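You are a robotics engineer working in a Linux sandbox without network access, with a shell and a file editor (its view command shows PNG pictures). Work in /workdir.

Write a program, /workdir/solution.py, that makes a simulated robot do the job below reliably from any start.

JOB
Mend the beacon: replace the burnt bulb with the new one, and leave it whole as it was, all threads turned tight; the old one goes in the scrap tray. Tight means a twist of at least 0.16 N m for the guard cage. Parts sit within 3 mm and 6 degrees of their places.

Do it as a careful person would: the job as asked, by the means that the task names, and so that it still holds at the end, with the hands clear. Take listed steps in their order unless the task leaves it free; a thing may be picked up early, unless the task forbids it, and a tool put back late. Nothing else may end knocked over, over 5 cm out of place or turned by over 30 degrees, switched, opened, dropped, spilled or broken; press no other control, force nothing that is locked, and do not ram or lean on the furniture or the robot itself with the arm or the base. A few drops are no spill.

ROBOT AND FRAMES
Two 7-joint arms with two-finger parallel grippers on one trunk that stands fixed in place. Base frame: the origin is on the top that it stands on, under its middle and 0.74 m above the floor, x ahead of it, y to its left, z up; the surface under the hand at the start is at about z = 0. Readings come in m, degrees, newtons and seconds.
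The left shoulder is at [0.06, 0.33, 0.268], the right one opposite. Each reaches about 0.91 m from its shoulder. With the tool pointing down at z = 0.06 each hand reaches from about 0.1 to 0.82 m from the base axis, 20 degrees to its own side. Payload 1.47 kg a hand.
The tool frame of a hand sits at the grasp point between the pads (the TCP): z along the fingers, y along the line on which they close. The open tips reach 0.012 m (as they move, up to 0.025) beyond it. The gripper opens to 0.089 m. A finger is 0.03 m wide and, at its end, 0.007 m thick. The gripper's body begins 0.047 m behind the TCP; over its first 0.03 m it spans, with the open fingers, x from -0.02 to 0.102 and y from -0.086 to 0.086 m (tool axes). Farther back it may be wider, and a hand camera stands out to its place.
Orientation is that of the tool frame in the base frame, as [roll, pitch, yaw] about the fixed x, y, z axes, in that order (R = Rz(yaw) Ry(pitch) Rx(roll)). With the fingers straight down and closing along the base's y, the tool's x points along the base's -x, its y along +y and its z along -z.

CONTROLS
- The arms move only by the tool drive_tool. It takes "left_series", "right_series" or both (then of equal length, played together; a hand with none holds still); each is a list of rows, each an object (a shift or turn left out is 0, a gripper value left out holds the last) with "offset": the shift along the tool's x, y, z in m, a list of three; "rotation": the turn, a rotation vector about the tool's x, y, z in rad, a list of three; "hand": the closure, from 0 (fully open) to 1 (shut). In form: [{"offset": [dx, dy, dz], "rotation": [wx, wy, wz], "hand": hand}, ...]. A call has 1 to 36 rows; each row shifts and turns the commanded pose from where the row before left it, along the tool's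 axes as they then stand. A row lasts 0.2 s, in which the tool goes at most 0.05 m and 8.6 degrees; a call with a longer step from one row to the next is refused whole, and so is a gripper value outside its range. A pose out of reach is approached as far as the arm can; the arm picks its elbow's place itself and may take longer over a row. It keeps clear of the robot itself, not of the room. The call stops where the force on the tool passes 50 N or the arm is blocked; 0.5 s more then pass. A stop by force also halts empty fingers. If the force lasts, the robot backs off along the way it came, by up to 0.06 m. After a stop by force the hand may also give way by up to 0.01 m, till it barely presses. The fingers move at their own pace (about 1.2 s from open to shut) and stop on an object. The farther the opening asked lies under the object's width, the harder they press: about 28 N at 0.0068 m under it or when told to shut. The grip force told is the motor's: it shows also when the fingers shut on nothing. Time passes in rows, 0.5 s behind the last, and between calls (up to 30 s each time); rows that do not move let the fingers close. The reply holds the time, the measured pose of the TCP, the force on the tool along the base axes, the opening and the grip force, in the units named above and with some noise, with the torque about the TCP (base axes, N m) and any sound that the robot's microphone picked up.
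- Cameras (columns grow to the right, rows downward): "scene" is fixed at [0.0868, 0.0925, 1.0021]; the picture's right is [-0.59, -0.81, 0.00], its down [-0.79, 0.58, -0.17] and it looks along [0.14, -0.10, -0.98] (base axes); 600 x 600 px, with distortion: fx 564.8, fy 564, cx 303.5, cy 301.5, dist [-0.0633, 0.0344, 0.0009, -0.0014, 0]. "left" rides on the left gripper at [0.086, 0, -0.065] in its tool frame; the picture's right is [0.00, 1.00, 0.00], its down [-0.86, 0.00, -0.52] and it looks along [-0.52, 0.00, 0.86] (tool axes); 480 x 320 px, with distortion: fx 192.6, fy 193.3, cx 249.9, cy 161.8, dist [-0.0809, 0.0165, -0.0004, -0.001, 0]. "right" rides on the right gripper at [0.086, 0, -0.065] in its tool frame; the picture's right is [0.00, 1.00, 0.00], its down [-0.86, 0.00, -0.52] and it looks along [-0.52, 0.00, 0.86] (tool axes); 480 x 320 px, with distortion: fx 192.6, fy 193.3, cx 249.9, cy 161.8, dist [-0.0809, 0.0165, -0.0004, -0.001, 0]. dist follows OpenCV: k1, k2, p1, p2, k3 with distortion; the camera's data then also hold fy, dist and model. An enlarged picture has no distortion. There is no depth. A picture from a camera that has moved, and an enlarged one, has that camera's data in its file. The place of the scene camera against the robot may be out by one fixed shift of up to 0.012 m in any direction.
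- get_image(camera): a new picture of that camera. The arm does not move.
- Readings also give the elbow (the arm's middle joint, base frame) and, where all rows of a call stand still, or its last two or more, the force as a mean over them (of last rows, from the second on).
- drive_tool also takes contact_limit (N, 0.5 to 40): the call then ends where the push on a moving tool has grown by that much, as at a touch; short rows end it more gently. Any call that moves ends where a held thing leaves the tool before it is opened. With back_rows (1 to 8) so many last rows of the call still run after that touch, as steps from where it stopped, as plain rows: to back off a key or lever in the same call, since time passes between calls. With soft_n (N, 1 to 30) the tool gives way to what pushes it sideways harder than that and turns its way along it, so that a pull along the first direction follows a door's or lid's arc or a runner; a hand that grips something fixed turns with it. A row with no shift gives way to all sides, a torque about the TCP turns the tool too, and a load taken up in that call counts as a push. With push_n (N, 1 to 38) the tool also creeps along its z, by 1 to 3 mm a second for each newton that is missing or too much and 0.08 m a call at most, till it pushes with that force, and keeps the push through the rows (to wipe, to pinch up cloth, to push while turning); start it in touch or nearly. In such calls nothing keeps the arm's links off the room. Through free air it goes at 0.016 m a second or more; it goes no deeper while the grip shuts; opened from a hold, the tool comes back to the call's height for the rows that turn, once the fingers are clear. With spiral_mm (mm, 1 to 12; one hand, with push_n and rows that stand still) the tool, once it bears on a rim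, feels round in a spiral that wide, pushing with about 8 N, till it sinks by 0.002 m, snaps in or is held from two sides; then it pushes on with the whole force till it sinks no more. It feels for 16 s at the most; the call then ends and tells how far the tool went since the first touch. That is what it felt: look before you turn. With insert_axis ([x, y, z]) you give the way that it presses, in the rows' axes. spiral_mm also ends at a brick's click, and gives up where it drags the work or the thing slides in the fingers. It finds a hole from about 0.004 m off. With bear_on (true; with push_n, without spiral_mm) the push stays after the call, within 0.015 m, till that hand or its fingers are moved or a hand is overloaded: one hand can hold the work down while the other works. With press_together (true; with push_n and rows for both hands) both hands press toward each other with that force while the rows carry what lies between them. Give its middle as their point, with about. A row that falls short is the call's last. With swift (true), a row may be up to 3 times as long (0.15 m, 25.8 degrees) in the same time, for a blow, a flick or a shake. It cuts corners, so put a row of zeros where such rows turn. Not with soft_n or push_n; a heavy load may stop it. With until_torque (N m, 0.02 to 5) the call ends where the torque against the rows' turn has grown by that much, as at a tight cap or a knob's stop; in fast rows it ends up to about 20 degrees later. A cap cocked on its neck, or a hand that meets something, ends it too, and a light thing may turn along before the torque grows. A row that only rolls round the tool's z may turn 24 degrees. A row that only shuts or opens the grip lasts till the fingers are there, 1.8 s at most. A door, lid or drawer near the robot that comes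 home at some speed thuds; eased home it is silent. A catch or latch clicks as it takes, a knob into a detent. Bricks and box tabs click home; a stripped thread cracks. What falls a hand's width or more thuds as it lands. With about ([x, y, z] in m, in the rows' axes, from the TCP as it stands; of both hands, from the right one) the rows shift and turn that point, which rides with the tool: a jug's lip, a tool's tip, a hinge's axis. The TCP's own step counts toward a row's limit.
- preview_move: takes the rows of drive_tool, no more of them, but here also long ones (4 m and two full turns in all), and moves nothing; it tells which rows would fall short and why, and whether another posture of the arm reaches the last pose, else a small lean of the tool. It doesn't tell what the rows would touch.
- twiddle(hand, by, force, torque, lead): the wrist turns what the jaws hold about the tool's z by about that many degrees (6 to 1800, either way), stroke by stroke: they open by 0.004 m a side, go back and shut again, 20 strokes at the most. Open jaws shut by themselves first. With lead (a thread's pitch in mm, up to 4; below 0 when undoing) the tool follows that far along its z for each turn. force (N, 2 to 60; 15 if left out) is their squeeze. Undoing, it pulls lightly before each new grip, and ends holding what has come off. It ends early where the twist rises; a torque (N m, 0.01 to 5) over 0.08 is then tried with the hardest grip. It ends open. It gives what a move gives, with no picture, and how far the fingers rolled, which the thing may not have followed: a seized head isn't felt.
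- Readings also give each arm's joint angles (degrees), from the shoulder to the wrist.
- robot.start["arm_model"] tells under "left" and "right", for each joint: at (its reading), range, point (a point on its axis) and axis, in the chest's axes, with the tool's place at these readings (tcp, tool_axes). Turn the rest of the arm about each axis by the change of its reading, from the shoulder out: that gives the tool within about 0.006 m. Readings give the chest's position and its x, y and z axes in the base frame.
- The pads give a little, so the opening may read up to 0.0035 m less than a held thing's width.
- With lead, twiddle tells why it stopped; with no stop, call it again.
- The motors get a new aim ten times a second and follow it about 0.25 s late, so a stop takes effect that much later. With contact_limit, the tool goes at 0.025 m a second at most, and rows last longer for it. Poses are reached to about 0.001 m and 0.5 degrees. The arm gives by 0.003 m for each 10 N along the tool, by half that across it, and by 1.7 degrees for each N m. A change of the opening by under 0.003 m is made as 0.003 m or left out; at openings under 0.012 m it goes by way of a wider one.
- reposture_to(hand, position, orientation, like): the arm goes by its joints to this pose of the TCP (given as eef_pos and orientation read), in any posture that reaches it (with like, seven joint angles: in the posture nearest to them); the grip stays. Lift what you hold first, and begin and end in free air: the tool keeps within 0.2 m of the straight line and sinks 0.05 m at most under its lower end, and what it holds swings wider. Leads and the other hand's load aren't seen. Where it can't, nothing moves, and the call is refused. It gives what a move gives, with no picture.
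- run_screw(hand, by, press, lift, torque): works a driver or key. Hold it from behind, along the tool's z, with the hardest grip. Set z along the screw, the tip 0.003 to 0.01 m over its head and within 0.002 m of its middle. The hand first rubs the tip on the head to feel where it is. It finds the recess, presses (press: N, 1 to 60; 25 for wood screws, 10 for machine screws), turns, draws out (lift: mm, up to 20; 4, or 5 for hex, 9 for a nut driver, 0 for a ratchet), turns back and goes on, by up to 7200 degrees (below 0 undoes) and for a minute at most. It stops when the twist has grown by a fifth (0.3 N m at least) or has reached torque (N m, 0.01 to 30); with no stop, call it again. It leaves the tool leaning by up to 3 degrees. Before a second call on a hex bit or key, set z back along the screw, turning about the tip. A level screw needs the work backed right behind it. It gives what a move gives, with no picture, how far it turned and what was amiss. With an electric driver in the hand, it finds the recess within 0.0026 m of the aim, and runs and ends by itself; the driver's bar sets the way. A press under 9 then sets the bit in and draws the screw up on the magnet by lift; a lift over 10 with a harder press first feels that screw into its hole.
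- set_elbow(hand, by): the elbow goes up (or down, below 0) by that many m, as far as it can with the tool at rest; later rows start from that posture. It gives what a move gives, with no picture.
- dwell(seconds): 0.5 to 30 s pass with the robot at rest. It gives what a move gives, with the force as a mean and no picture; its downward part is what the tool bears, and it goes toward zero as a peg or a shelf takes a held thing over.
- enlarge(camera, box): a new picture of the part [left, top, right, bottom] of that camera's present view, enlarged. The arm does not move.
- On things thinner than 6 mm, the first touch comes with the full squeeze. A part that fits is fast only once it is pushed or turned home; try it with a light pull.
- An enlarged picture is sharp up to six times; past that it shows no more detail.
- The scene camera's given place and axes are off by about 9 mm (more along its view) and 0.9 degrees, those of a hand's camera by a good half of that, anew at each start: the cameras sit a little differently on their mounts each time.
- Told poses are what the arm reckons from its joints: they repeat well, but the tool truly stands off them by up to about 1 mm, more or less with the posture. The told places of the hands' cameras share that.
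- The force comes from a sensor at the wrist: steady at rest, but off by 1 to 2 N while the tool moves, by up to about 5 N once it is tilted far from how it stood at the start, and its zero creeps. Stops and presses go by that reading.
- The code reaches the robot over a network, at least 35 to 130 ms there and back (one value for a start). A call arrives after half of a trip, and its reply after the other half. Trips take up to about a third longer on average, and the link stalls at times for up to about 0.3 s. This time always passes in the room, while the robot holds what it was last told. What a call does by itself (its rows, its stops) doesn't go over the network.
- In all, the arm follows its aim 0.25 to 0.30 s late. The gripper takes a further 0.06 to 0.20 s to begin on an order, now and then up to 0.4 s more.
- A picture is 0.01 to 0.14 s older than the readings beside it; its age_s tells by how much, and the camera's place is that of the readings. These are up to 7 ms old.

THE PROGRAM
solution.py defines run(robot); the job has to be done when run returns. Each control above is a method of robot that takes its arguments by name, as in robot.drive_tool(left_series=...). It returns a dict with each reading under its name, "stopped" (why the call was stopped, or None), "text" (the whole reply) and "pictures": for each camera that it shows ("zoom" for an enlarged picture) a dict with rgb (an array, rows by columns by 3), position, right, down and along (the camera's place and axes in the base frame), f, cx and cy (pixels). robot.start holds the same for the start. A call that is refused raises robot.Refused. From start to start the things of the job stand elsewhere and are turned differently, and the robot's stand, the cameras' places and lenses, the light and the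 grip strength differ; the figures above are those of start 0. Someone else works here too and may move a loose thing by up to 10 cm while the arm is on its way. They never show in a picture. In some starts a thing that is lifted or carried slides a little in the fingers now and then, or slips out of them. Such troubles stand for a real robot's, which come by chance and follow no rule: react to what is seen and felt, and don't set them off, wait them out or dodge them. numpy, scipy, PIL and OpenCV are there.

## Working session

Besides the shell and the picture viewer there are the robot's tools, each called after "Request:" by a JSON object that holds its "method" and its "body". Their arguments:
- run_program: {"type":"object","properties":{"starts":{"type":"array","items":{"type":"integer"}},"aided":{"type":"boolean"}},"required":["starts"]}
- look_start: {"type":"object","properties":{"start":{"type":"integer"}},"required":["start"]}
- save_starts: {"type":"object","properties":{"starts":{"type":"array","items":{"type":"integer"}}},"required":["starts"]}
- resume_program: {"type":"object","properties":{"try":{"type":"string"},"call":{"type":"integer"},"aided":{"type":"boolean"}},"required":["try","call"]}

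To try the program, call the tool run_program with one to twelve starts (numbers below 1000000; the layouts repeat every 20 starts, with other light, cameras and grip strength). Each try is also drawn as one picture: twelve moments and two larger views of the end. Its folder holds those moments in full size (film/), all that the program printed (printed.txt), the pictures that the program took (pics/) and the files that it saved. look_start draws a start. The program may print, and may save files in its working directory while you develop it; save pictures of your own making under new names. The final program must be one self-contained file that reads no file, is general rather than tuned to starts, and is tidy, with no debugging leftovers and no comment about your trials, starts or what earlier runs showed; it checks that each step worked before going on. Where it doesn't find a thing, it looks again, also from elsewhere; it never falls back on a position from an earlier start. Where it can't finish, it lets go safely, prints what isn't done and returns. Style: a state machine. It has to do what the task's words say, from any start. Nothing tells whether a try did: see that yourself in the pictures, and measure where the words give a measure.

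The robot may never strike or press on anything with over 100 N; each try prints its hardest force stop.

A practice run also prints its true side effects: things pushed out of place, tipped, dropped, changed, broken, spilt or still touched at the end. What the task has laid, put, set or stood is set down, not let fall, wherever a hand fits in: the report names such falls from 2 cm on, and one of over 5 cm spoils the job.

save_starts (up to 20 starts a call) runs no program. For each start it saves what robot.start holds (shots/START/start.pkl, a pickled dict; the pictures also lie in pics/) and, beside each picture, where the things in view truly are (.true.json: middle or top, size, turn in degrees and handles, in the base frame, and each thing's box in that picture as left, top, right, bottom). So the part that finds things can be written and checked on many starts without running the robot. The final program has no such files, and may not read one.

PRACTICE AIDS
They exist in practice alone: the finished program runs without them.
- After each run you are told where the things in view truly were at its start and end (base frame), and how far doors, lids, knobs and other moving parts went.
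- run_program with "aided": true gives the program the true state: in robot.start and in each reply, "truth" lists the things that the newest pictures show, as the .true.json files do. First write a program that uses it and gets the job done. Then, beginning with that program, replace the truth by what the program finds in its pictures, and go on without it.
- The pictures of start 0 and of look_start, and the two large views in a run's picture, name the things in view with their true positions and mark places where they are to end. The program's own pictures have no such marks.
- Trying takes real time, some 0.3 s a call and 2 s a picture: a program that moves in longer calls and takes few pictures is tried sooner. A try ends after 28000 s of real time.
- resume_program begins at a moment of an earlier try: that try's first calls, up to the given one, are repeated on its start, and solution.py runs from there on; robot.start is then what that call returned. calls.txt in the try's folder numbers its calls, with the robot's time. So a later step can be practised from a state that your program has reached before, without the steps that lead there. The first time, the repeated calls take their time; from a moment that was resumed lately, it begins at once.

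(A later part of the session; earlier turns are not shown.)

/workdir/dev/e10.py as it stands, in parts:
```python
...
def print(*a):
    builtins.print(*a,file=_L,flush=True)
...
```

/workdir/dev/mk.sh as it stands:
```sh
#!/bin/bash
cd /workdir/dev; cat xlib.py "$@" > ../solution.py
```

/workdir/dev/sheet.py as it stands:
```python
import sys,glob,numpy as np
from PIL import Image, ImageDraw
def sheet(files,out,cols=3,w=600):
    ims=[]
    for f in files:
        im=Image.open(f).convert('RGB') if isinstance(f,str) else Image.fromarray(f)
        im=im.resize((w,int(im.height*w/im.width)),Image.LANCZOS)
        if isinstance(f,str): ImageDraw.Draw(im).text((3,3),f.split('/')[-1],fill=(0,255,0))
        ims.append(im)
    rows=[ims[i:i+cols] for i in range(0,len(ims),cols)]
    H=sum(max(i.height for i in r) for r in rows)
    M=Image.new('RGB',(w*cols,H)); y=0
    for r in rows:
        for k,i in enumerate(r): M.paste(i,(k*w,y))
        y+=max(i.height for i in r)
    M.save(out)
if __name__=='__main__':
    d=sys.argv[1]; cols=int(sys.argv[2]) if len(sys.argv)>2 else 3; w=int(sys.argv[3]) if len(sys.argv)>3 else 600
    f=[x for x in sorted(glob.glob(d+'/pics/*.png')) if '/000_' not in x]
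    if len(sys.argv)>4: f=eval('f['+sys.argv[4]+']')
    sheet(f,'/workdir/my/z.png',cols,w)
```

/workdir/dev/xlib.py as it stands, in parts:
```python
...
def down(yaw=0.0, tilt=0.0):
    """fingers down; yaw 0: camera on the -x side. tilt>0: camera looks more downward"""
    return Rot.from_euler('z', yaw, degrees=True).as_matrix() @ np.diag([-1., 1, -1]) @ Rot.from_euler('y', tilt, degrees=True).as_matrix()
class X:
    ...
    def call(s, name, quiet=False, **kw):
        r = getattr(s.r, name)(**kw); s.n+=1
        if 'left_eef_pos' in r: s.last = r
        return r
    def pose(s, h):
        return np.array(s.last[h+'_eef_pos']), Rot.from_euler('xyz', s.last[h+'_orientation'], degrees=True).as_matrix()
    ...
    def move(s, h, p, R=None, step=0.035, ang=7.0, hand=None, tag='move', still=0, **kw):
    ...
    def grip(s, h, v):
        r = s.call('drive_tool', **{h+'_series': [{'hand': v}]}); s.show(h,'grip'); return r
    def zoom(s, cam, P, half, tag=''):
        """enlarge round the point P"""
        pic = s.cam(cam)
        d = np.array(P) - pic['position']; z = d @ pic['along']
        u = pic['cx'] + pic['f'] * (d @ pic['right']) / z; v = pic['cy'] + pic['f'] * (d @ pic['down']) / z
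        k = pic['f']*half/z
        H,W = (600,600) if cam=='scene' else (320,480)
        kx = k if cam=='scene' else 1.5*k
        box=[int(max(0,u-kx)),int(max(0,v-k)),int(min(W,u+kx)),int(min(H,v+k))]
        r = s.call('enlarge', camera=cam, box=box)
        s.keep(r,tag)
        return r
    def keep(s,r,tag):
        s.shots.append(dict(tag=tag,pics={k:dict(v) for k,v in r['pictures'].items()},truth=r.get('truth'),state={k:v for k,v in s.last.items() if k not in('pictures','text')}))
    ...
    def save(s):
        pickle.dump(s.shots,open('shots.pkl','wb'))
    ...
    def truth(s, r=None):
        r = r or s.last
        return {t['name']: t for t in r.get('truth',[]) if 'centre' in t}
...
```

View /workdir/my/z.png

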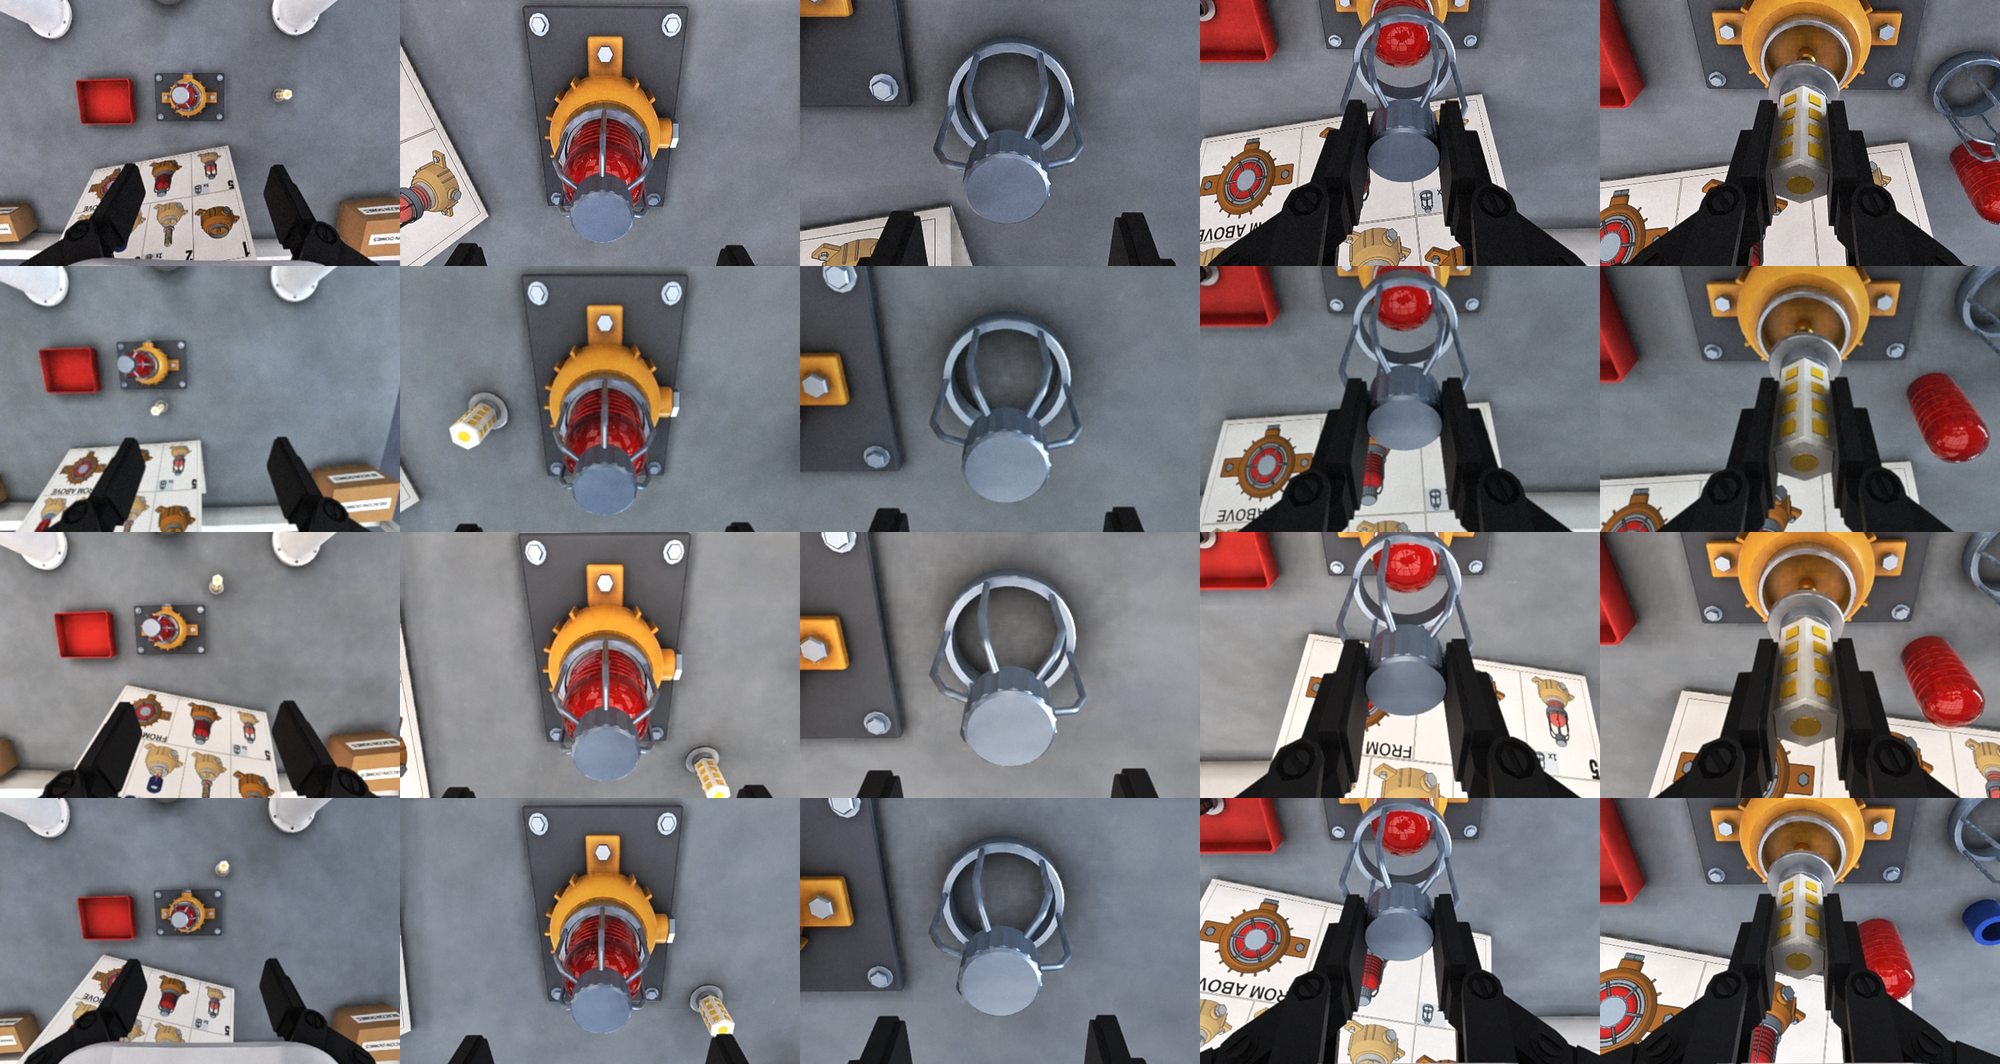

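```bash
cd /workdir && cat > dev/rect.py <<'EOF'
import numpy as np, cv2, pickle
def load(d): return pickle.load(open(f'/workdir/runs/{d}/shots.pkl','rb'))
def pic(s): return list(s['pics'].values())[0]
def rect(p,O,U,V,ur,vr,res=0.0002,grid=0.01):
    u=np.arange(ur[0],ur[1],res); v=np.arange(vr[1],vr[0],-res)
    P=np.array(O)+u[None,:,None]*np.array(U)+v[:,None,None]*np.array(V)-p['position']
    z=P@p['along']; x=p['cx']+p['f']*(P@p['right'])/z; y=p['cy']+p['f']*(P@p['down'])/z
    im=cv2.remap(p['rgb'],x.astype('f4'),y.astype('f4'),cv2.INTER_CUBIC)
    for a in np.arange(np.ceil(ur[0]/grid)*grid,ur[1],grid):
        i=int(round((a-ur[0])/res)); im[::4,min(i,im.shape[1]-1)]=(0,255,0); cv2.putText(im,f'{a*1000:.0f}',(i+1,10),0,0.35,(255,255,0))
    for a in np.arange(np.ceil(vr[0]/grid)*grid,vr[1],grid):
        i=int(round((vr[1]-a)/res)); im[min(i,im.shape[0]-1),::4]=(0,255,0); cv2.putText(im,f'{a*1000:.0f}',(1,i-1),0,0.35,(255,255,0))
    return im
EOF
cat > dev/e11.py <<'EOF'
def run(robot):
    x=X(robot); x.show=lambda *a:None
    x.cmd={k:(x.pose(k)[0],down(0)) for k in ('left','right')}
    T=x.truth(); c=np.array(T['guard cage']['centre'][:2]); b=np.array(T['bulb']['centre'][:2])
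    x.move('right',[0.30,-0.45,0.35],down(0))
    h='left'
    x.move(h,[c[0]+0.086,c[1],0.25],down(0,0)); x.zoom(h,[*c,0.0],0.07,'top')
    x.zoom(h,[c[0]+0.04,c[1]+0.06,0.0],0.025,'bolt')
    x.move(h,[c[0]-0.07,c[1],0.2],down(0,0)); x.zoom(h,[*c,0.08],0.085,'obl');x.zoom(h,[*c,0.135],0.03,'knob')
    for box in ([0,0,480,320],[200,100,300,200],[200,100,260,220],[200.5,100.2,230.1,120]):
        try:
            r=x.call('enlarge',camera=h,box=box); p=r['pictures']['zoom']; print(box,p['rgb'].shape,p['f'],p['cx'],p['cy'],r['text'][:100])
        except Exception as e: print(box,e)
    for v in (0,0.4,0.75):
        x.grip(h,v); r=x.call('enlarge',camera=h,box=[0,0,480,320]); x.keep(r,'fingers')
    x.save()
EOF
dev/mk.sh e11.py
```

```text
(no output)
```

Request:
{"method": "run_program", "body": {"starts": [7], "aided": true}}

```text
start 7: the program ran to its end; ended at 12 s after 17 calls; force stops 0; side effects: none; picture: runs/015_start7/film.png
truly, at the start (base frame, m): bulb middle [0.18, 0.124, 0.029], turned -97.0 degrees; beacon dome middle [0.29, 0.0, 0.095], turned -90.0 degrees; guard cage middle [0.29, 0.0, 0.106], turned -90.0 degrees; scrap tray top [0.3, -0.23, 0.004], turned -90.0 degrees; scrap tray middle [0.3, -0.23, 0.015], turned -90.0 degrees; leaflet middle [0.581, 0.05, 0.133], turned -102.0 degrees
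truly, at the end (base frame, m): bulb middle [0.18, 0.124, 0.029], turned -97.0 degrees; beacon dome middle [0.29, 0.0, 0.095], turned -90.0 degrees; guard cage middle [0.29, 0.0, 0.106], turned -90.0 degrees; scrap tray top [0.3, -0.23, 0.004], turned -90.0 degrees; scrap tray middle [0.3, -0.23, 0.015], turned -90.0 degrees; leaflet middle [0.581, 0.05, 0.133], turned -102.0 degrees
[0, 0, 480, 320] (320, 480, 3) 173.8 248.2 161.3 0.90 times; it has an f, cx and cy of its own
[200, 100, 300, 200] (320, 480, 3) 611.1 239.3 198.1 3.17 times; it has an f, cx and cy of its own
[200, 100, 260, 220] (320, 480, 3) 508.9 293.1 164.6 2.64 times; it has an f, cx and cy of its own
[200.5, 100.2, 230.1, 120] (320, 480, 3) 2676.7 725.7 882.5 13.90 times; it has an f, cx and cy of its own
```

```bash
cd /workdir/dev && python3 - <<'EOF'
from rect import *
from sheet import sheet
S=load('015_start7'); c=[0.29,0.0]
a=rect(pic(S[0]),[*c,0.005],[0,1,0],[-1,0,0],(-0.1,0.1),(-0.075,0.075),0.00022)
b=rect(pic(S[2]),[*c,0.0],[0,1,0],[0,0,1],(-0.07,0.07),(0.0,0.17),0.00022)
k=rect(pic(S[3]),[*c,0.0],[0,1,0],[0,0,1],(-0.04,0.04),(0.10,0.17),0.0001,0.005)
sheet([a,b,k,pic(S[1])['rgb']],'/workdir/my/z.png',2,900)
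EOF
```

```text
(no output)
```

View /workdir/my/z.png

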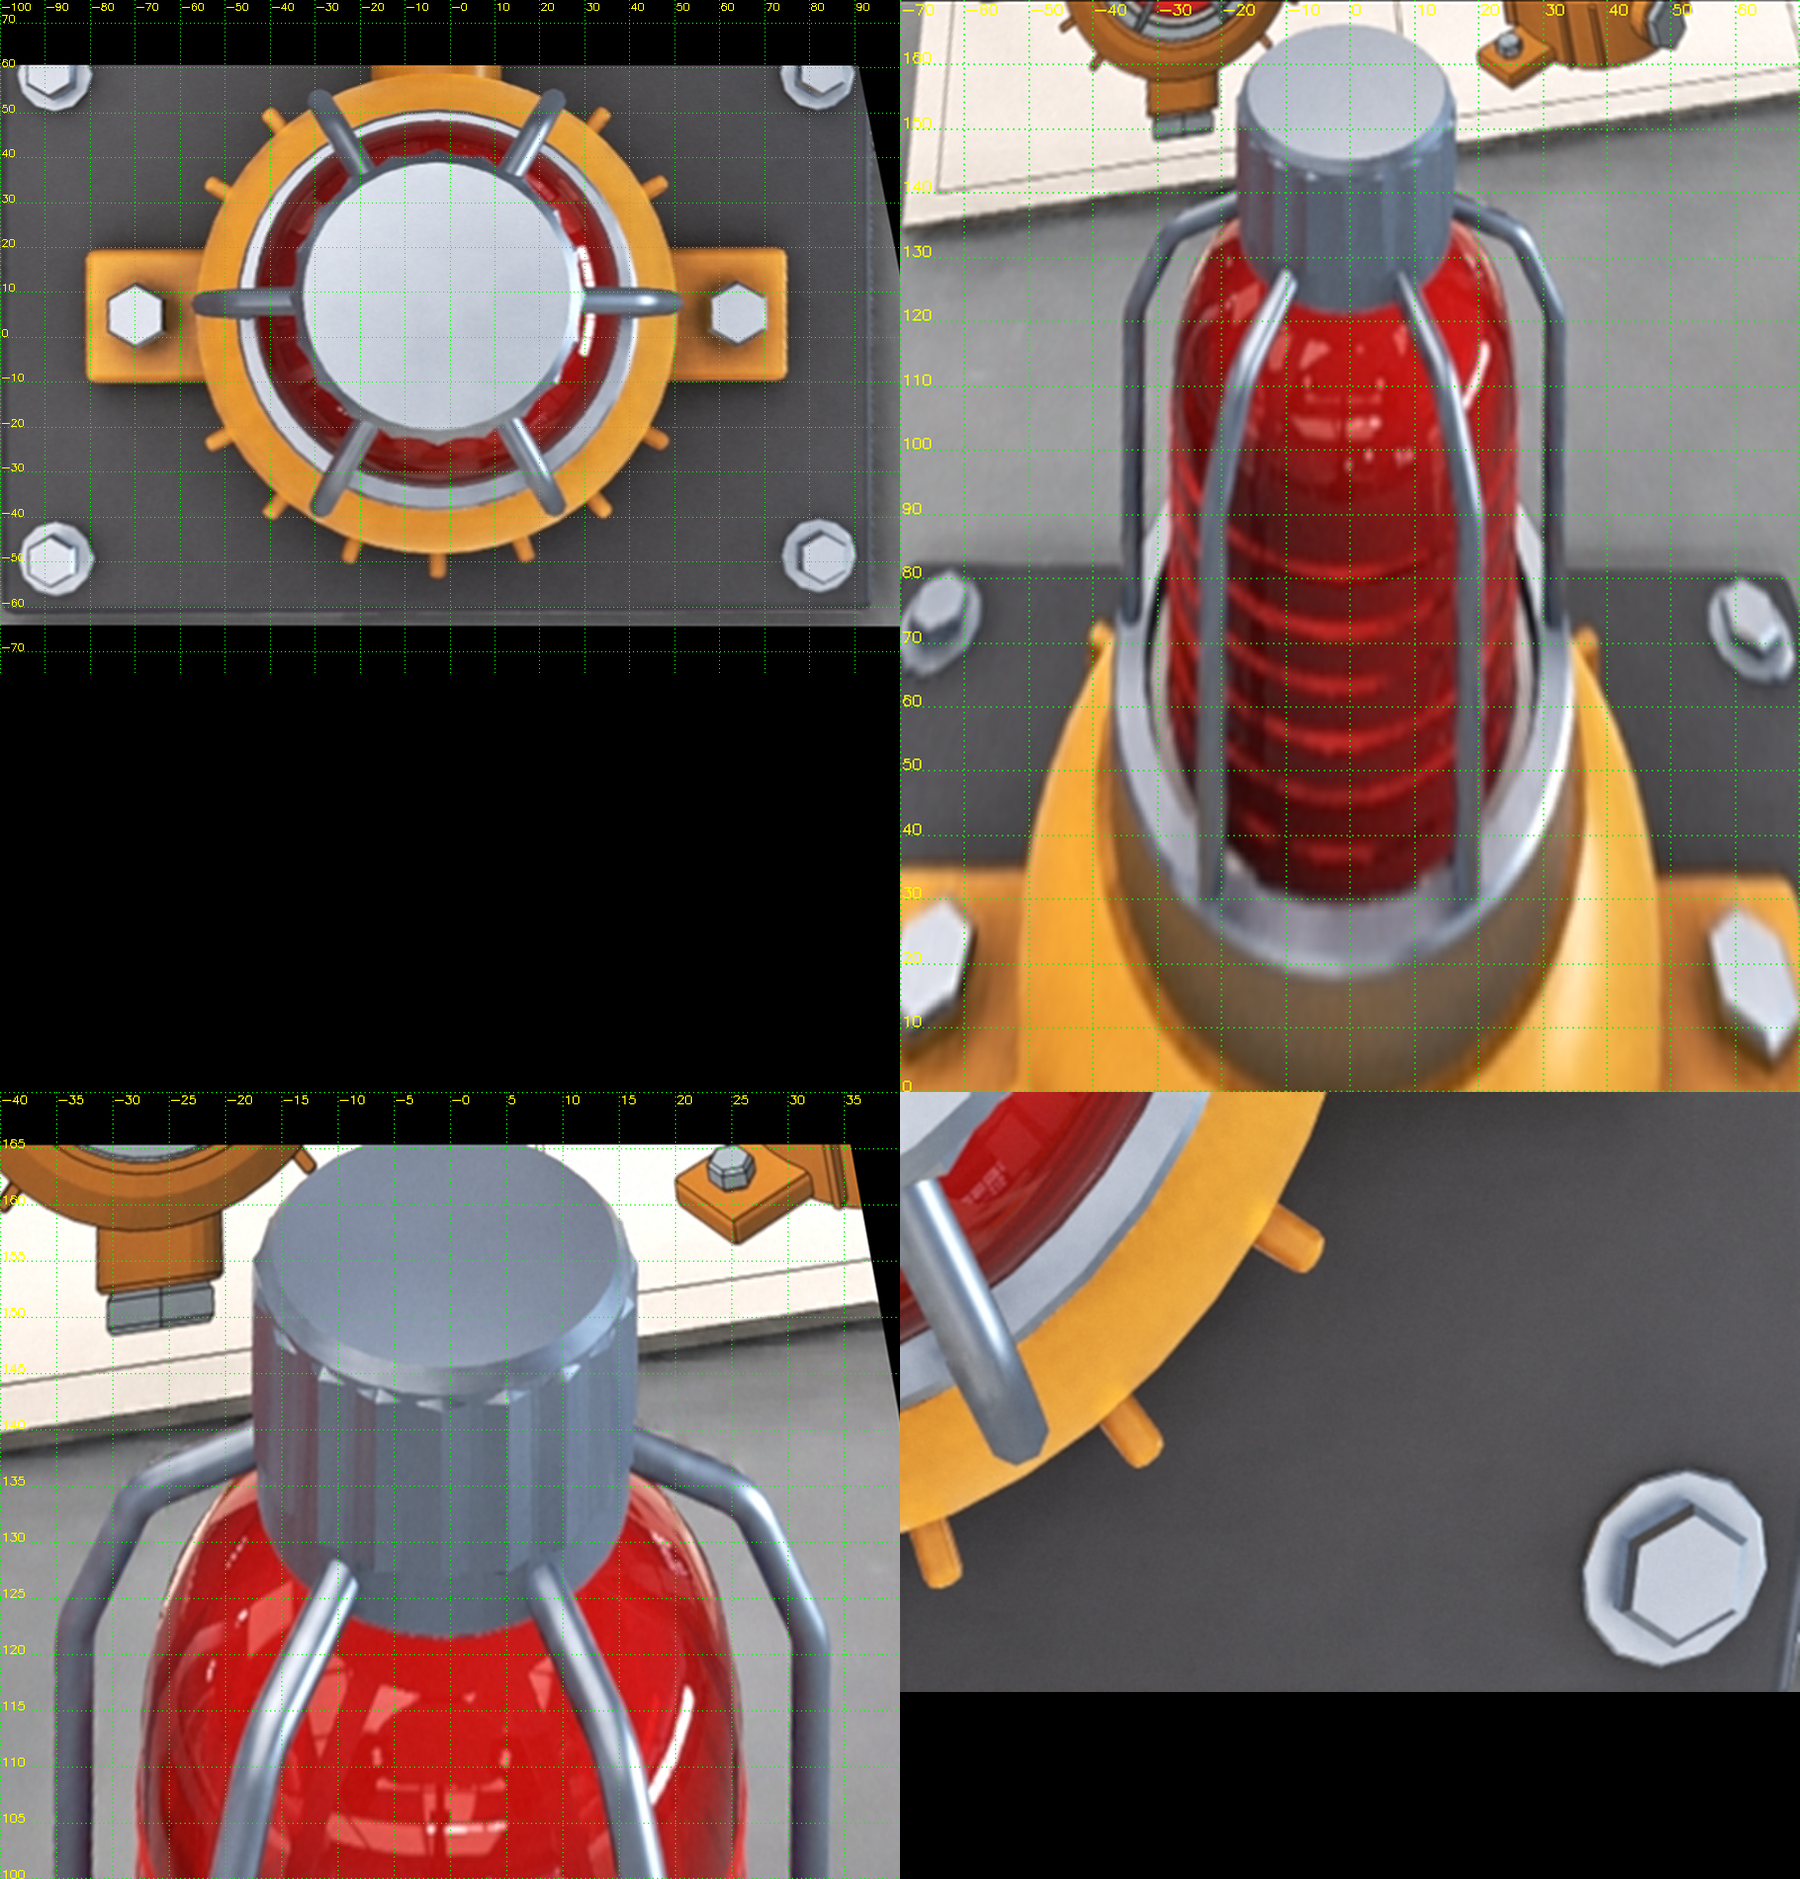

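```bash
mkdir -p /workdir/src && cd /workdir/src && cat > a_geometry.py <<'EOF'
import itertools

import cv2
import numpy as np
from scipy.spatial.transform import Rotation

MM = 0.001
UP = np.array([0.0, 0.0, 1.0])


# ---------------------------------------------------------------- geometry

def unit(v):
    return v / np.maximum(np.linalg.norm(v, axis=-1, keepdims=True), 1e-12)


def frame(position=(0, 0, 0), rotation=None):
    """A 4 x 4 pose."""
    pose = np.eye(4)
    pose[:3, 3] = position
    if rotation is not None:
        pose[:3, :3] = rotation
    return pose


def inverse(pose):
    return frame(-pose[:3, :3].T @ pose[:3, 3], pose[:3, :3].T)


def apply(pose, points):
    return np.asarray(points) @ pose[:3, :3].T + pose[:3, 3]


def turn(axis, degrees):
    return Rotation.from_euler(axis, degrees, degrees=True).as_matrix()


def twist(x):
    """The pose for a shift x[:3] and a rotation vector x[3:]."""
    return frame(x[:3], Rotation.from_rotvec(x[3:6]).as_matrix())


def shifted(pose, shift):
    return frame(shift) @ pose


def bearing(v):
    return np.degrees(np.arctan2(v[1], v[0]))


def wrap(angle, period=360):
    return (angle + period / 2) % period - period / 2


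def angle_between(a, b):
    return np.degrees(np.arccos(np.clip(unit(a) @ unit(b), -1, 1)))


def grid(*ranges):
    return np.array(list(itertools.product(*ranges)), float)


def span(half, step):
    return np.arange(-round(half / step), round(half / step) + 1) * step


EOF
cat > b_shapes.py <<'EOF'
# ---------------------------------------------------------------- shapes

class Shape:
    """The edges and solids of a thing, given in mm in its own frame."""

    def __init__(self, spacing=2.0):
        self.spacing = spacing
        self.creases, self.wires, self.skins, self.solids = [], [], [], []

    def _samples(self, corners):
        corners = np.array(corners, float)
        for a, b in zip(corners, corners[1:]):
            n = max(1, round(np.linalg.norm(b - a) / self.spacing))
            for k in range(n):
                yield np.r_[(a + (b - a) * (k + 0.5) / n) * MM, unit(b - a)]

    def path(self, corners):
        self.creases += self._samples(corners)

    def wire(self, corners, radius):
        self.wires += [np.r_[s, radius * MM] for s in self._samples(corners)]

    def ring(self, radius, z, centre=(0, 0), sides=None, phase=0):
        """A level circle, or a polygon with this radius to its corners."""
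        sides = sides or max(16, round(2 * np.pi * radius / self.spacing))
        angles = np.radians(phase + np.linspace(0, 360, sides + 1))
        self.path([(centre[0] + radius * np.cos(a), centre[1] + radius * np.sin(a), z) for a in angles])

    def skin(self, profile):
        """A turned surface, as (radius, z) upward, whose outline shows."""
        self.skins += self._samples([(r, 0, z) for r, z in profile])

    def solid(self, profile, bore=0.0):
        """A turned body, as (radius, z) upward, which hides what is behind it."""
        self.solids.append((np.array(profile, float) * MM, bore * MM))

    def hides(self, points, eye):
        """Which of the points the solids hide from the eye."""
        steps = np.r_[1, 2, 3, np.arange(5, 100, 3)] * MM
        rays = points[:, None] + steps[:, None] * unit(eye - points)[:, None]
        radius, z = np.hypot(rays[..., 0], rays[..., 1]), rays[..., 2]
        hidden = np.zeros(len(points), bool)
        for profile, bore in self.solids:
            outer = np.interp(z, profile[:, 1], profile[:, 0], left=0, right=0)
            hidden |= ((radius < outer - 0.3 * MM) & (radius > bore + 0.3 * MM)).any(axis=1)
        return hidden

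    def edges(self, eye):
        """Points and directions of the edges, and which of them show from the eye."""
        creases = np.reshape(self.creases, (-1, 6))
        found = [(creases[:, :3], creases[:, 3:], np.ones(len(creases), bool))]
        wires, skins = np.reshape(self.wires, (-1, 7)), np.reshape(self.skins, (-1, 6))
        across = unit(np.cross(wires[:, 3:6], eye - wires[:, :3])) * wires[:, 6:]
        r, z, normal_r, normal_z = skins[:, 0], skins[:, 2], skins[:, 5], -skins[:, 3]
        cosine = (normal_r * r - normal_z * (eye[2] - z)) / (normal_r * np.hypot(*eye[:2]) + 1e-9)
        for side in (-1, 1):
            found.append((wires[:, :3] + side * across, wires[:, 3:6], np.ones(len(wires), bool)))
            a = np.arctan2(eye[1], eye[0]) + side * np.arccos(np.clip(cosine, -1, 1))
            points = np.c_[r * np.cos(a), r * np.sin(a), z]
            normals = np.c_[normal_r * np.cos(a), normal_r * np.sin(a), normal_z]
            found.append((points, unit(np.cross(normals, eye - points)), np.abs(cosine) < 1))
        points, directions, valid = (np.concatenate(column) for column in zip(*found))
        return points, directions, valid & ~self.hides(points, eye)


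EOF
cat > c_vision.py <<'EOF'
# ---------------------------------------------------------------- vision

def finger_boxes(opening):
    """Corners (low, high) of boxes round the fingers and the palm, in the tool frame."""
    half, tip = opening / 2, finger_reach(opening)
    boxes = [((-0.025, -0.09, -0.2), (0.022, 0.09, -0.045))]
    for side in (-1, 1):
        for depth, inner, outer, top, bottom in ((0.017, half - 0.0007, half + 0.009, -0.1, tip + 0.001),
                                                 (0.017, half, half + 0.017, -0.1, tip - 0.012),
                                                 (0.02, half, half + 0.03, -0.1, tip - 0.036),
                                                 (0.02, half, 0.09, -0.1, tip - 0.05)):
            low, high = sorted((side * inner, side * outer))
            boxes.append(((-depth, low, top), (depth, high, bottom)))
    return np.array(boxes)


def finger_reach(opening):
    """How far the tips stand beyond the TCP; their links swing as they close."""
    return np.sqrt(0.055 ** 2 - (opening / 2 - 0.009) ** 2) - 0.030


class View:
    """An undistorted picture from a hand's camera, with the hand's pose and opening."""

    def __init__(self, picture, mount, tool, opening):
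        self.told = frame(picture["position"], np.column_stack([picture[k] for k in ("right", "down", "along")]))
        self.mount, self.tool, self.opening = mount, tool, opening
        self.focal, self.centre = picture["f"], np.array([picture["cx"], picture["cy"]])
        self.rgb = cv2.GaussianBlur(picture["rgb"].astype(np.float32), (0, 0), 0.9)
        self.size = np.array(self.rgb.shape[1::-1])
        self.gradients = [cv2.Sobel(self.rgb, cv2.CV_32F, *order, scale=1 / 8) for order in ((1, 0), (0, 1))]
        self.faintest = max(2.0, 2.5 * np.median(np.linalg.norm(np.dstack(self.gradients), axis=2)))
        self._edge_distances = None

    @property
    def pose(self):
        return self.told @ self.mount

    def pixels(self, points):
        """Pixels of points given in the camera's frame."""
        return self.centre + self.focal * points[..., :2] / np.maximum(points[..., 2:], 1e-3)

    def project(self, points):
        return self.pixels(apply(inverse(self.pose), points))

    def on_level(self, pixels, z):
        """Where the rays through the pixels meet the level z."""
        pixels = np.asarray(pixels, float)
        rays = np.concatenate([(pixels - self.centre) / self.focal, np.ones_like(pixels[..., :1])], -1)
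        rays = rays @ self.pose[:3, :3].T
        return self.pose[:3, 3] + rays * (z - self.pose[2, 3]) / np.minimum(rays[..., 2:], -1e-3)

    def inside(self, pixels):
        return ((pixels > 2) & (pixels < self.size - 3)).all(axis=-1)

    def behind_fingers(self, points):
        to_tool = inverse(self.tool)
        eye = apply(to_tool, self.pose[:3, 3])
        rays = apply(to_tool, points) - eye
        cuts = (finger_boxes(self.opening) - eye)[:, :, None] / np.where(rays == 0, 1e-9, rays)
        enter, leave = cuts.min(axis=1).max(axis=-1), cuts.max(axis=1).min(axis=-1)
        return ((enter < leave) & (enter < 1) & (leave > 0)).any(axis=0)

    def edge_distances(self):
        """For each of eight directions, the distance in pixels to the nearest edge with that normal."""
        if self._edge_distances is None:
            channel = np.hypot(*self.gradients).argmax(axis=2)[..., None]
            dx, dy = (np.take_along_axis(g, channel, 2)[..., 0] for g in self.gradients)
            edges = cv2.Canny((dx * 32).astype(np.int16), (dy * 32).astype(np.int16),
                              24 * self.faintest, 40 * self.faintest, L2gradient=True) > 0
            normal = np.degrees(np.arctan2(dy, dx))
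            self._edge_distances = np.array([
                cv2.distanceTransform((~(edges & (np.abs(wrap(normal - 22.5 * k, 180)) < 22))).astype(np.uint8),
                                      cv2.DIST_L2, 3) for k in range(8)])
        return self._edge_distances

    def outline(self, shape, pose, others=()):
        """The shape's edges at this pose: own-frame points, pixels, picture normals, which are in sight."""
        eye = self.pose[:3, 3]
        points, directions, seen = shape.edges(apply(inverse(pose), eye))
        world = apply(pose, points)
        pixels = self.project(world)
        along = self.project(apply(pose, points + 1e-4 * directions)) - pixels
        seen &= self.inside(pixels) & ~self.behind_fingers(world)
        for other, place in others:
            seen &= ~other.hides(apply(inverse(place), world), apply(inverse(place), eye))
        return points, pixels, unit(along[:, ::-1] * [1, -1]), seen

    def nearest_edges(self, pixels, normals, reach):
        """Distance along each normal to the best edge within reach, and that edge's weight (0 for none)."""
        steps = span(reach + 1, 0.5)
        line = (pixels[:, None] + steps[:, None] * normals[:, None]).astype(np.float32)
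        dx, dy = (cv2.remap(g, line[..., 0], line[..., 1], cv2.INTER_LINEAR) for g in self.gradients)
        nx, ny = normals[:, 0, None, None], normals[:, 1, None, None]
        across, along = np.linalg.norm(dx * nx + dy * ny, axis=2), np.linalg.norm(dx * ny - dy * nx, axis=2)
        before, here, after = across[:, :-2], across[:, 1:-1], across[:, 2:]
        peak = (here >= before) & (here > after) & (here > self.faintest) & (here > 2 * along[:, 1:-1])
        weight = peak * here / (here + 3 * self.faintest)
        best = np.arange(len(pixels)), (weight * np.exp(-(steps[1:-1] / reach) ** 2)).argmax(axis=1)
        curvature = np.minimum(before[best] - 2 * here[best] + after[best], -1e-6)
        return steps[1:-1][best[1]] + np.clip(0.25 * (before[best] - after[best]) / curvature, -0.5, 0.5), weight[best]

    def pixel_size(self, point):
        return np.linalg.norm(point - self.pose[:3, 3]) / self.focal

    def support(self, shape, pose, others=()):
        """The share of the shape's edges that the picture shows at this pose."""
        _, pixels, normals, seen = self.outline(shape, pose, others)
        if seen.sum() < 12:
            return 0.0
        reach = max(1.0, 0.5 * MM / self.pixel_size(pose[:3, 3]))
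        offset, weight = self.nearest_edges(pixels[seen], normals[seen], reach)
        return np.mean((weight > 0) & (np.abs(offset) < reach))

    def scan(self, shape, poses, shifts, tolerance, others=()):
        """Tries every pose with every shift; gives (score, pose) of each pose's best shift, best first."""
        results = []
        for pose in poses:
            points, _, normals, seen = self.outline(shape, pose, others)
            chosen = np.flatnonzero(seen)[::max(1, seen.sum() // 110)]
            if len(chosen) < 12:
                continue
            bins = np.round(np.degrees(np.arctan2(normals[chosen, 1], normals[chosen, 0])) / 22.5).astype(int) % 8
            pixels = self.project(apply(pose, points[chosen]) + shifts[:, None])
            u, v = np.moveaxis(np.clip(np.round(pixels), 0, self.size - 1).astype(int), -1, 0)
            reach = max(2.0, tolerance / self.pixel_size(pose[:3, 3]))
            scores = (np.maximum(0, 1 - (self.edge_distances()[bins, v, u] / reach) ** 2) * self.inside(pixels))
            scores = scores.mean(axis=1)
            results.append((scores.max(), shifted(pose, shifts[scores.argmax()])))
        return sorted(results, key=lambda result: -result[0])


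def adjust(sights, spread, reaches, others=()):
    """Fits parameters x, expected within `spread` of zero, so that the edges of shapes meet those in pictures.

    Each sight is (view, shape, place); place(x) gives the shape's pose and the camera's mount.
    """
    x = np.zeros(len(spread))
    for reach in reaches:
        terms = []
        for view, shape, place in sights:
            pose, view.mount = place(x)
            points, pixels, normals, seen = view.outline(shape, pose, others)
            if not seen.any():
                continue
            points, pixels, normals = points[seen], pixels[seen], normals[seen]
            size = view.pixel_size(pose[:3, 3])
            within = max(1.5, reach / size)
            offset, weight = view.nearest_edges(pixels, normals, within)
            slopes = []
            for nudge in np.eye(len(x)) * 1e-5:
                moved, mount = place(x + nudge)
                slopes.append(((view.pixels(apply(inverse(view.told @ mount) @ moved, points)) - pixels)
                               * normals).sum(axis=1) / 1e-5)
            noise = 0.8 + 0.5 * MM / size
            terms.append(np.c_[np.transpose(slopes), offset, weight / noise ** 2, np.full(len(offset), within)])
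        if not terms:
            break
        terms = np.vstack(terms)
        slopes, (offset, weight, within) = terms[:, :-3], terms[:, -3:].T
        step = np.zeros(len(x))
        for _ in range(4):
            robust = weight / (1 + (2.5 * (offset - slopes @ step) / within) ** 2)
            step = np.linalg.solve(slopes.T @ (robust[:, None] * slopes) + np.diag(1 / np.square(spread)),
                                   slopes.T @ (robust * offset) - x / np.square(spread))
        x += step
    return x


COARSE = np.array([5, 4, 3, 2, 1.5, 1, 1, 0.7]) * MM
FINE = np.array([2, 1.5, 1, 1, 0.7, 0.6]) * MM


def refine(views, shape, pose, spread, about=None, reaches=FINE, others=()):
    """Fits a pose; spread is how far it may shift (mm) and turn (degrees) along the axes of the frame `about`."""
    about = frame(pose[:3, 3]) if about is None else about
    local = inverse(about) @ pose
    sights = [(view, shape, lambda x, mount=view.mount: (about @ twist(x) @ local, mount)) for view in views]
    x = adjust(sights, np.r_[np.multiply(spread[:3], MM), np.radians(spread[3:])], reaches, others)
    pose = about @ twist(x) @ local
    return pose, np.mean([view.support(shape, pose, others) for view in views])


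EOF
cd ../dev && cat > vlib.py <<'EOF'
import sys,pickle,glob,os
for f in ('a_geometry','b_shapes','c_vision'): exec(open(f'/workdir/src/{f}.py').read())
np.set_printoptions(precision=2,suppress=True,linewidth=200)
from sheet import sheet
def load(d): return pickle.load(open(f'/workdir/runs/{d}/shots.pkl','rb'))
def mkview(s,mount=None,h='left'):
    st=s['state']; p=list(s['pics'].values())[0]
    tool=frame(st[h+'_eef_pos'],Rotation.from_euler('xyz',st[h+'_orientation'],degrees=True).as_matrix())
    return View(p,np.eye(4) if mount is None else mount,tool,st[h+'_gripper_width'])
def truth(s): return {t['name']:t for t in s['truth'] if 'centre' in t}
def draw(view,items,k=2,others=()):
    im=cv2.resize(np.clip(view.rgb,0,255).astype(np.uint8),None,fx=k,fy=k,interpolation=cv2.INTER_CUBIC)
    for shape,pose in items:
        P,px,n,seen=view.outline(shape,pose,others)
        if not seen.any(): continue
        r=max(1.0,0.5*MM/view.pixel_size(pose[:3,3]))
        o,w=view.nearest_edges(px[seen],n[seen],r)
        for q,ok in zip(px[seen],(w>0)&(abs(o)<r)):
            cv2.circle(im,tuple(np.round(((q+0.5)*k-0.5)*8).astype(int).tolist()),9,(0,255,0) if ok else (255,0,255),-1,cv2.LINE_AA,3)
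    return im
EOF
cat > models.py <<'EOF'
D0=dict(px=97,py=66,pz=5,wx=85,wy=53,wr=8,wz=6,lx=75,ly=14,lz=15,bx=63.5,br=6.6,bz=20,
 b0=51,b1=50,b2=47.5,b3=42,nro=29.5,nri=27,nz=70,pinr=4.6,pinz=70,
 cro=34,cri=30.5,crz=13,cw=32,cwz=63,cw2=26,cwz2=76,cwz3=81,cwr=1.6,kr=16.2,ktr=15,kz0=77,
 dr=25.3,dr0=24.7,dz=56,dr1=23.5,dr2=19.5,dr3=12.5,
 oro=20.5,ori=14,otr=20,
 fr=19,fz=4,hr=12.5,hz0=13,hz1=56,htr=11,yr=5,lw=3.2,lr=11.4,l0=19,lp=10,lh=3.2)
def base(D,neck=False):
    s=Shape(3.0); g=lambda k:D[k]
    s.path([(a*g('px'),b*g('py'),g('pz')) for a,b in ((1,1),(-1,1),(-1,-1),(1,-1),(1,1))]) if 0 else None
    for a in (-1,1):
        for b in (-1,1): s.ring(g('wr'),g('wz'),(a*g('wx'),b*g('wy')))
        s.path([(a*54,-g('ly'),g('lz')),(a*g('lx'),-g('ly'),g('lz')),(a*g('lx'),g('ly'),g('lz')),(a*54,g('ly'),g('lz'))])
        s.ring(g('br'),g('bz'),(a*g('bx'),0),6,30)
    prof=[(g('b0'),8),(g('b1'),38),(g('b2'),48),(g('b3'),57.5)]
    s.solid([(54,0),(54,38),(49,48),(43,57.5)])
    if neck:
        s.ring(g('nro'),g('nz')); s.ring(g('nri'),g('nz')); s.solid([(30,57),(30,69.5)],27)
    return s
def cage(D):
    s=Shape(); g=lambda k:D[k]
    s.ring(g('cro'),0); s.ring(g('cro'),g('crz')); s.ring(g('cri'),g('crz')); s.ring(g('cri'),0); s.skin([(g('cro'),0),(g('cro'),g('crz'))])
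    s.solid([(g('cro'),0.3),(g('cro'),g('crz')-0.3)],g('cri'))
    for a in np.radians(np.arange(0,360,60)):
        s.wire([(r*np.cos(a),r*np.sin(a),z) for r,z in ((g('cw'),16),(g('cw'),g('cwz')),(g('cw2'),g('cwz2')),(17,g('cwz3')))],g('cwr'))
    s.ring(g('ktr'),96); s.ring(g('kr'),g('kz0')); s.skin([(g('kr'),g('kz0')),(g('kr'),95)]); s.solid([(g('kr'),g('kz0')+0.3),(g('kr'),94.7),(g('ktr'),95.7)])
    return s
def dome(D):
    s=Shape(1.0); g=lambda k:D[k]
    from scipy.interpolate import CubicSpline
    K=np.array([(g('dr'),g('dz')),(g('dr1'),63),(g('dr2'),68),(g('dr3'),72),(0,74)])
    t=np.r_[0,7.3,13.7,21.8,34.5]; c=CubicSpline(t,K,bc_type=((1,[0,1]),(1,[-1,0])))(np.linspace(0,34.5,36))
    prof=[(g('dr'),2)]+[tuple(q) for q in c]
    s.skin(prof); s.spacing=2.0; s.ring(g('dr0'),0); s.solid([(g('dr0'),0.3)]+prof)
    return s
def collar(D):
    s=Shape(); g=lambda k:D[k]
    s.ring(g('oro'),0.3); s.ring(g('otr'),25.7); s.ring(g('ori'),26); s.ring(g('ori'),0); s.skin([(g('oro'),1),(g('oro'),25)]); s.solid([(g('oro'),0.5),(g('oro'),25.3)],g('ori'))
    return s
def bulb(D):
    s=Shape(1.5); g=lambda k:D[k]
    s.ring(g('fr'),0); s.ring(g('fr'),g('fz')); s.solid([(g('fr'),0.3),(g('fr'),g('fz')-0.3)])
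    s.ring(g('yr'),58); s.ring(g('htr'),58,sides=6,phase=30); s.ring(g('hr'),g('hz1'),sides=6,phase=30)
    for a in range(0,360,60):
        R=turn('z',a+30); s.path([R@[g('hr'),0,z] for z in (g('hz0'),g('hz1'))]); R=turn('z',a)
        for k in range(4):
            z=g('l0')+k*g('lp'); w,h=g('lw'),g('lh')
            s.path([R@[g('lr'),y,z+dz] for y,dz in ((-w,-h),(w,-h),(w,h),(-w,h),(-w,-h))])
    s.solid([(11.5,3),(11.5,56),(9.5,57.7)])
    return s
EOF
cat > t1.py <<'EOF'
from vlib import *
exec(open('models.py').read())
S=load('014_start7'); c=truth(S[0])['guard cage']['centre']
B=frame([c[0],c[1],0],turn('z',-90)); D=D0
V=[mkview(s) for s in S if s['tag']=='calib']
b,cg=base(D),cage(D)
pl=lambda x:(frame([x[6],x[7],0])@B@frame((0,0,0),turn('z',np.degrees(x[8]))),twist(x[:6]))
pc=lambda x:(pl(x)[0]@frame([0,0,0.058]),twist(x[:6]))
import time;t=time.time()
x=adjust([(v,b,pl) for v in V],[0.005]*3+[0.01]*3+[0.005,0.005,0.03],np.r_[12,10,8,6,4,3,2,1]*MM); print(x*1000,time.time()-t)
M=twist(x[:6]); Bp=pl(x)[0]
for v in V: v.mount=M
ims=[draw(V[1],[(b,Bp),(cg,pc(x)[0])])]
for tag,n,f in (('look guard cage','guard cage',cage),('look beacon dome','beacon dome',dome),('look holding collar','holding collar',collar),('look bulb','bulb',bulb),('carried bulb','bulb',bulb)):
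    s=[s for s in S if s['tag']==tag][-1]; v=mkview(s,M); t=truth(s)[n]; sh=f(D)
    P=frame([*t['centre'][:2],t['centre'][2]-t['size'][2]/2],turn('z',t['yaw']))
    Q,q=refine([v],sh,P,[3,3,0.01 if 'look' in tag else 2,0.01,0.01,5]); print(n,(Q-P)[:3,3]*1000,q)
    ims.append(draw(v,[(sh,Q)]))
sheet(ims,'/workdir/my/z.png',2,960)
EOF
python3 t1.py
```

```text
[0.77 3.57 3.45 5.34 5.55 3.51 0.55 0.42 3.54] 0.19593524932861328
guard cage [0.56 0.9  0.  ] 0.5052160953800298
beacon dome [-0.04  0.48  0.  ] 0.697986577181208
holding collar [1.92 0.95 0.  ] 0.4350282485875706
bulb [0.2  0.07 0.  ] 0.44970414201183434
bulb [ 1.13 -0.2   0.59] 0.4
```

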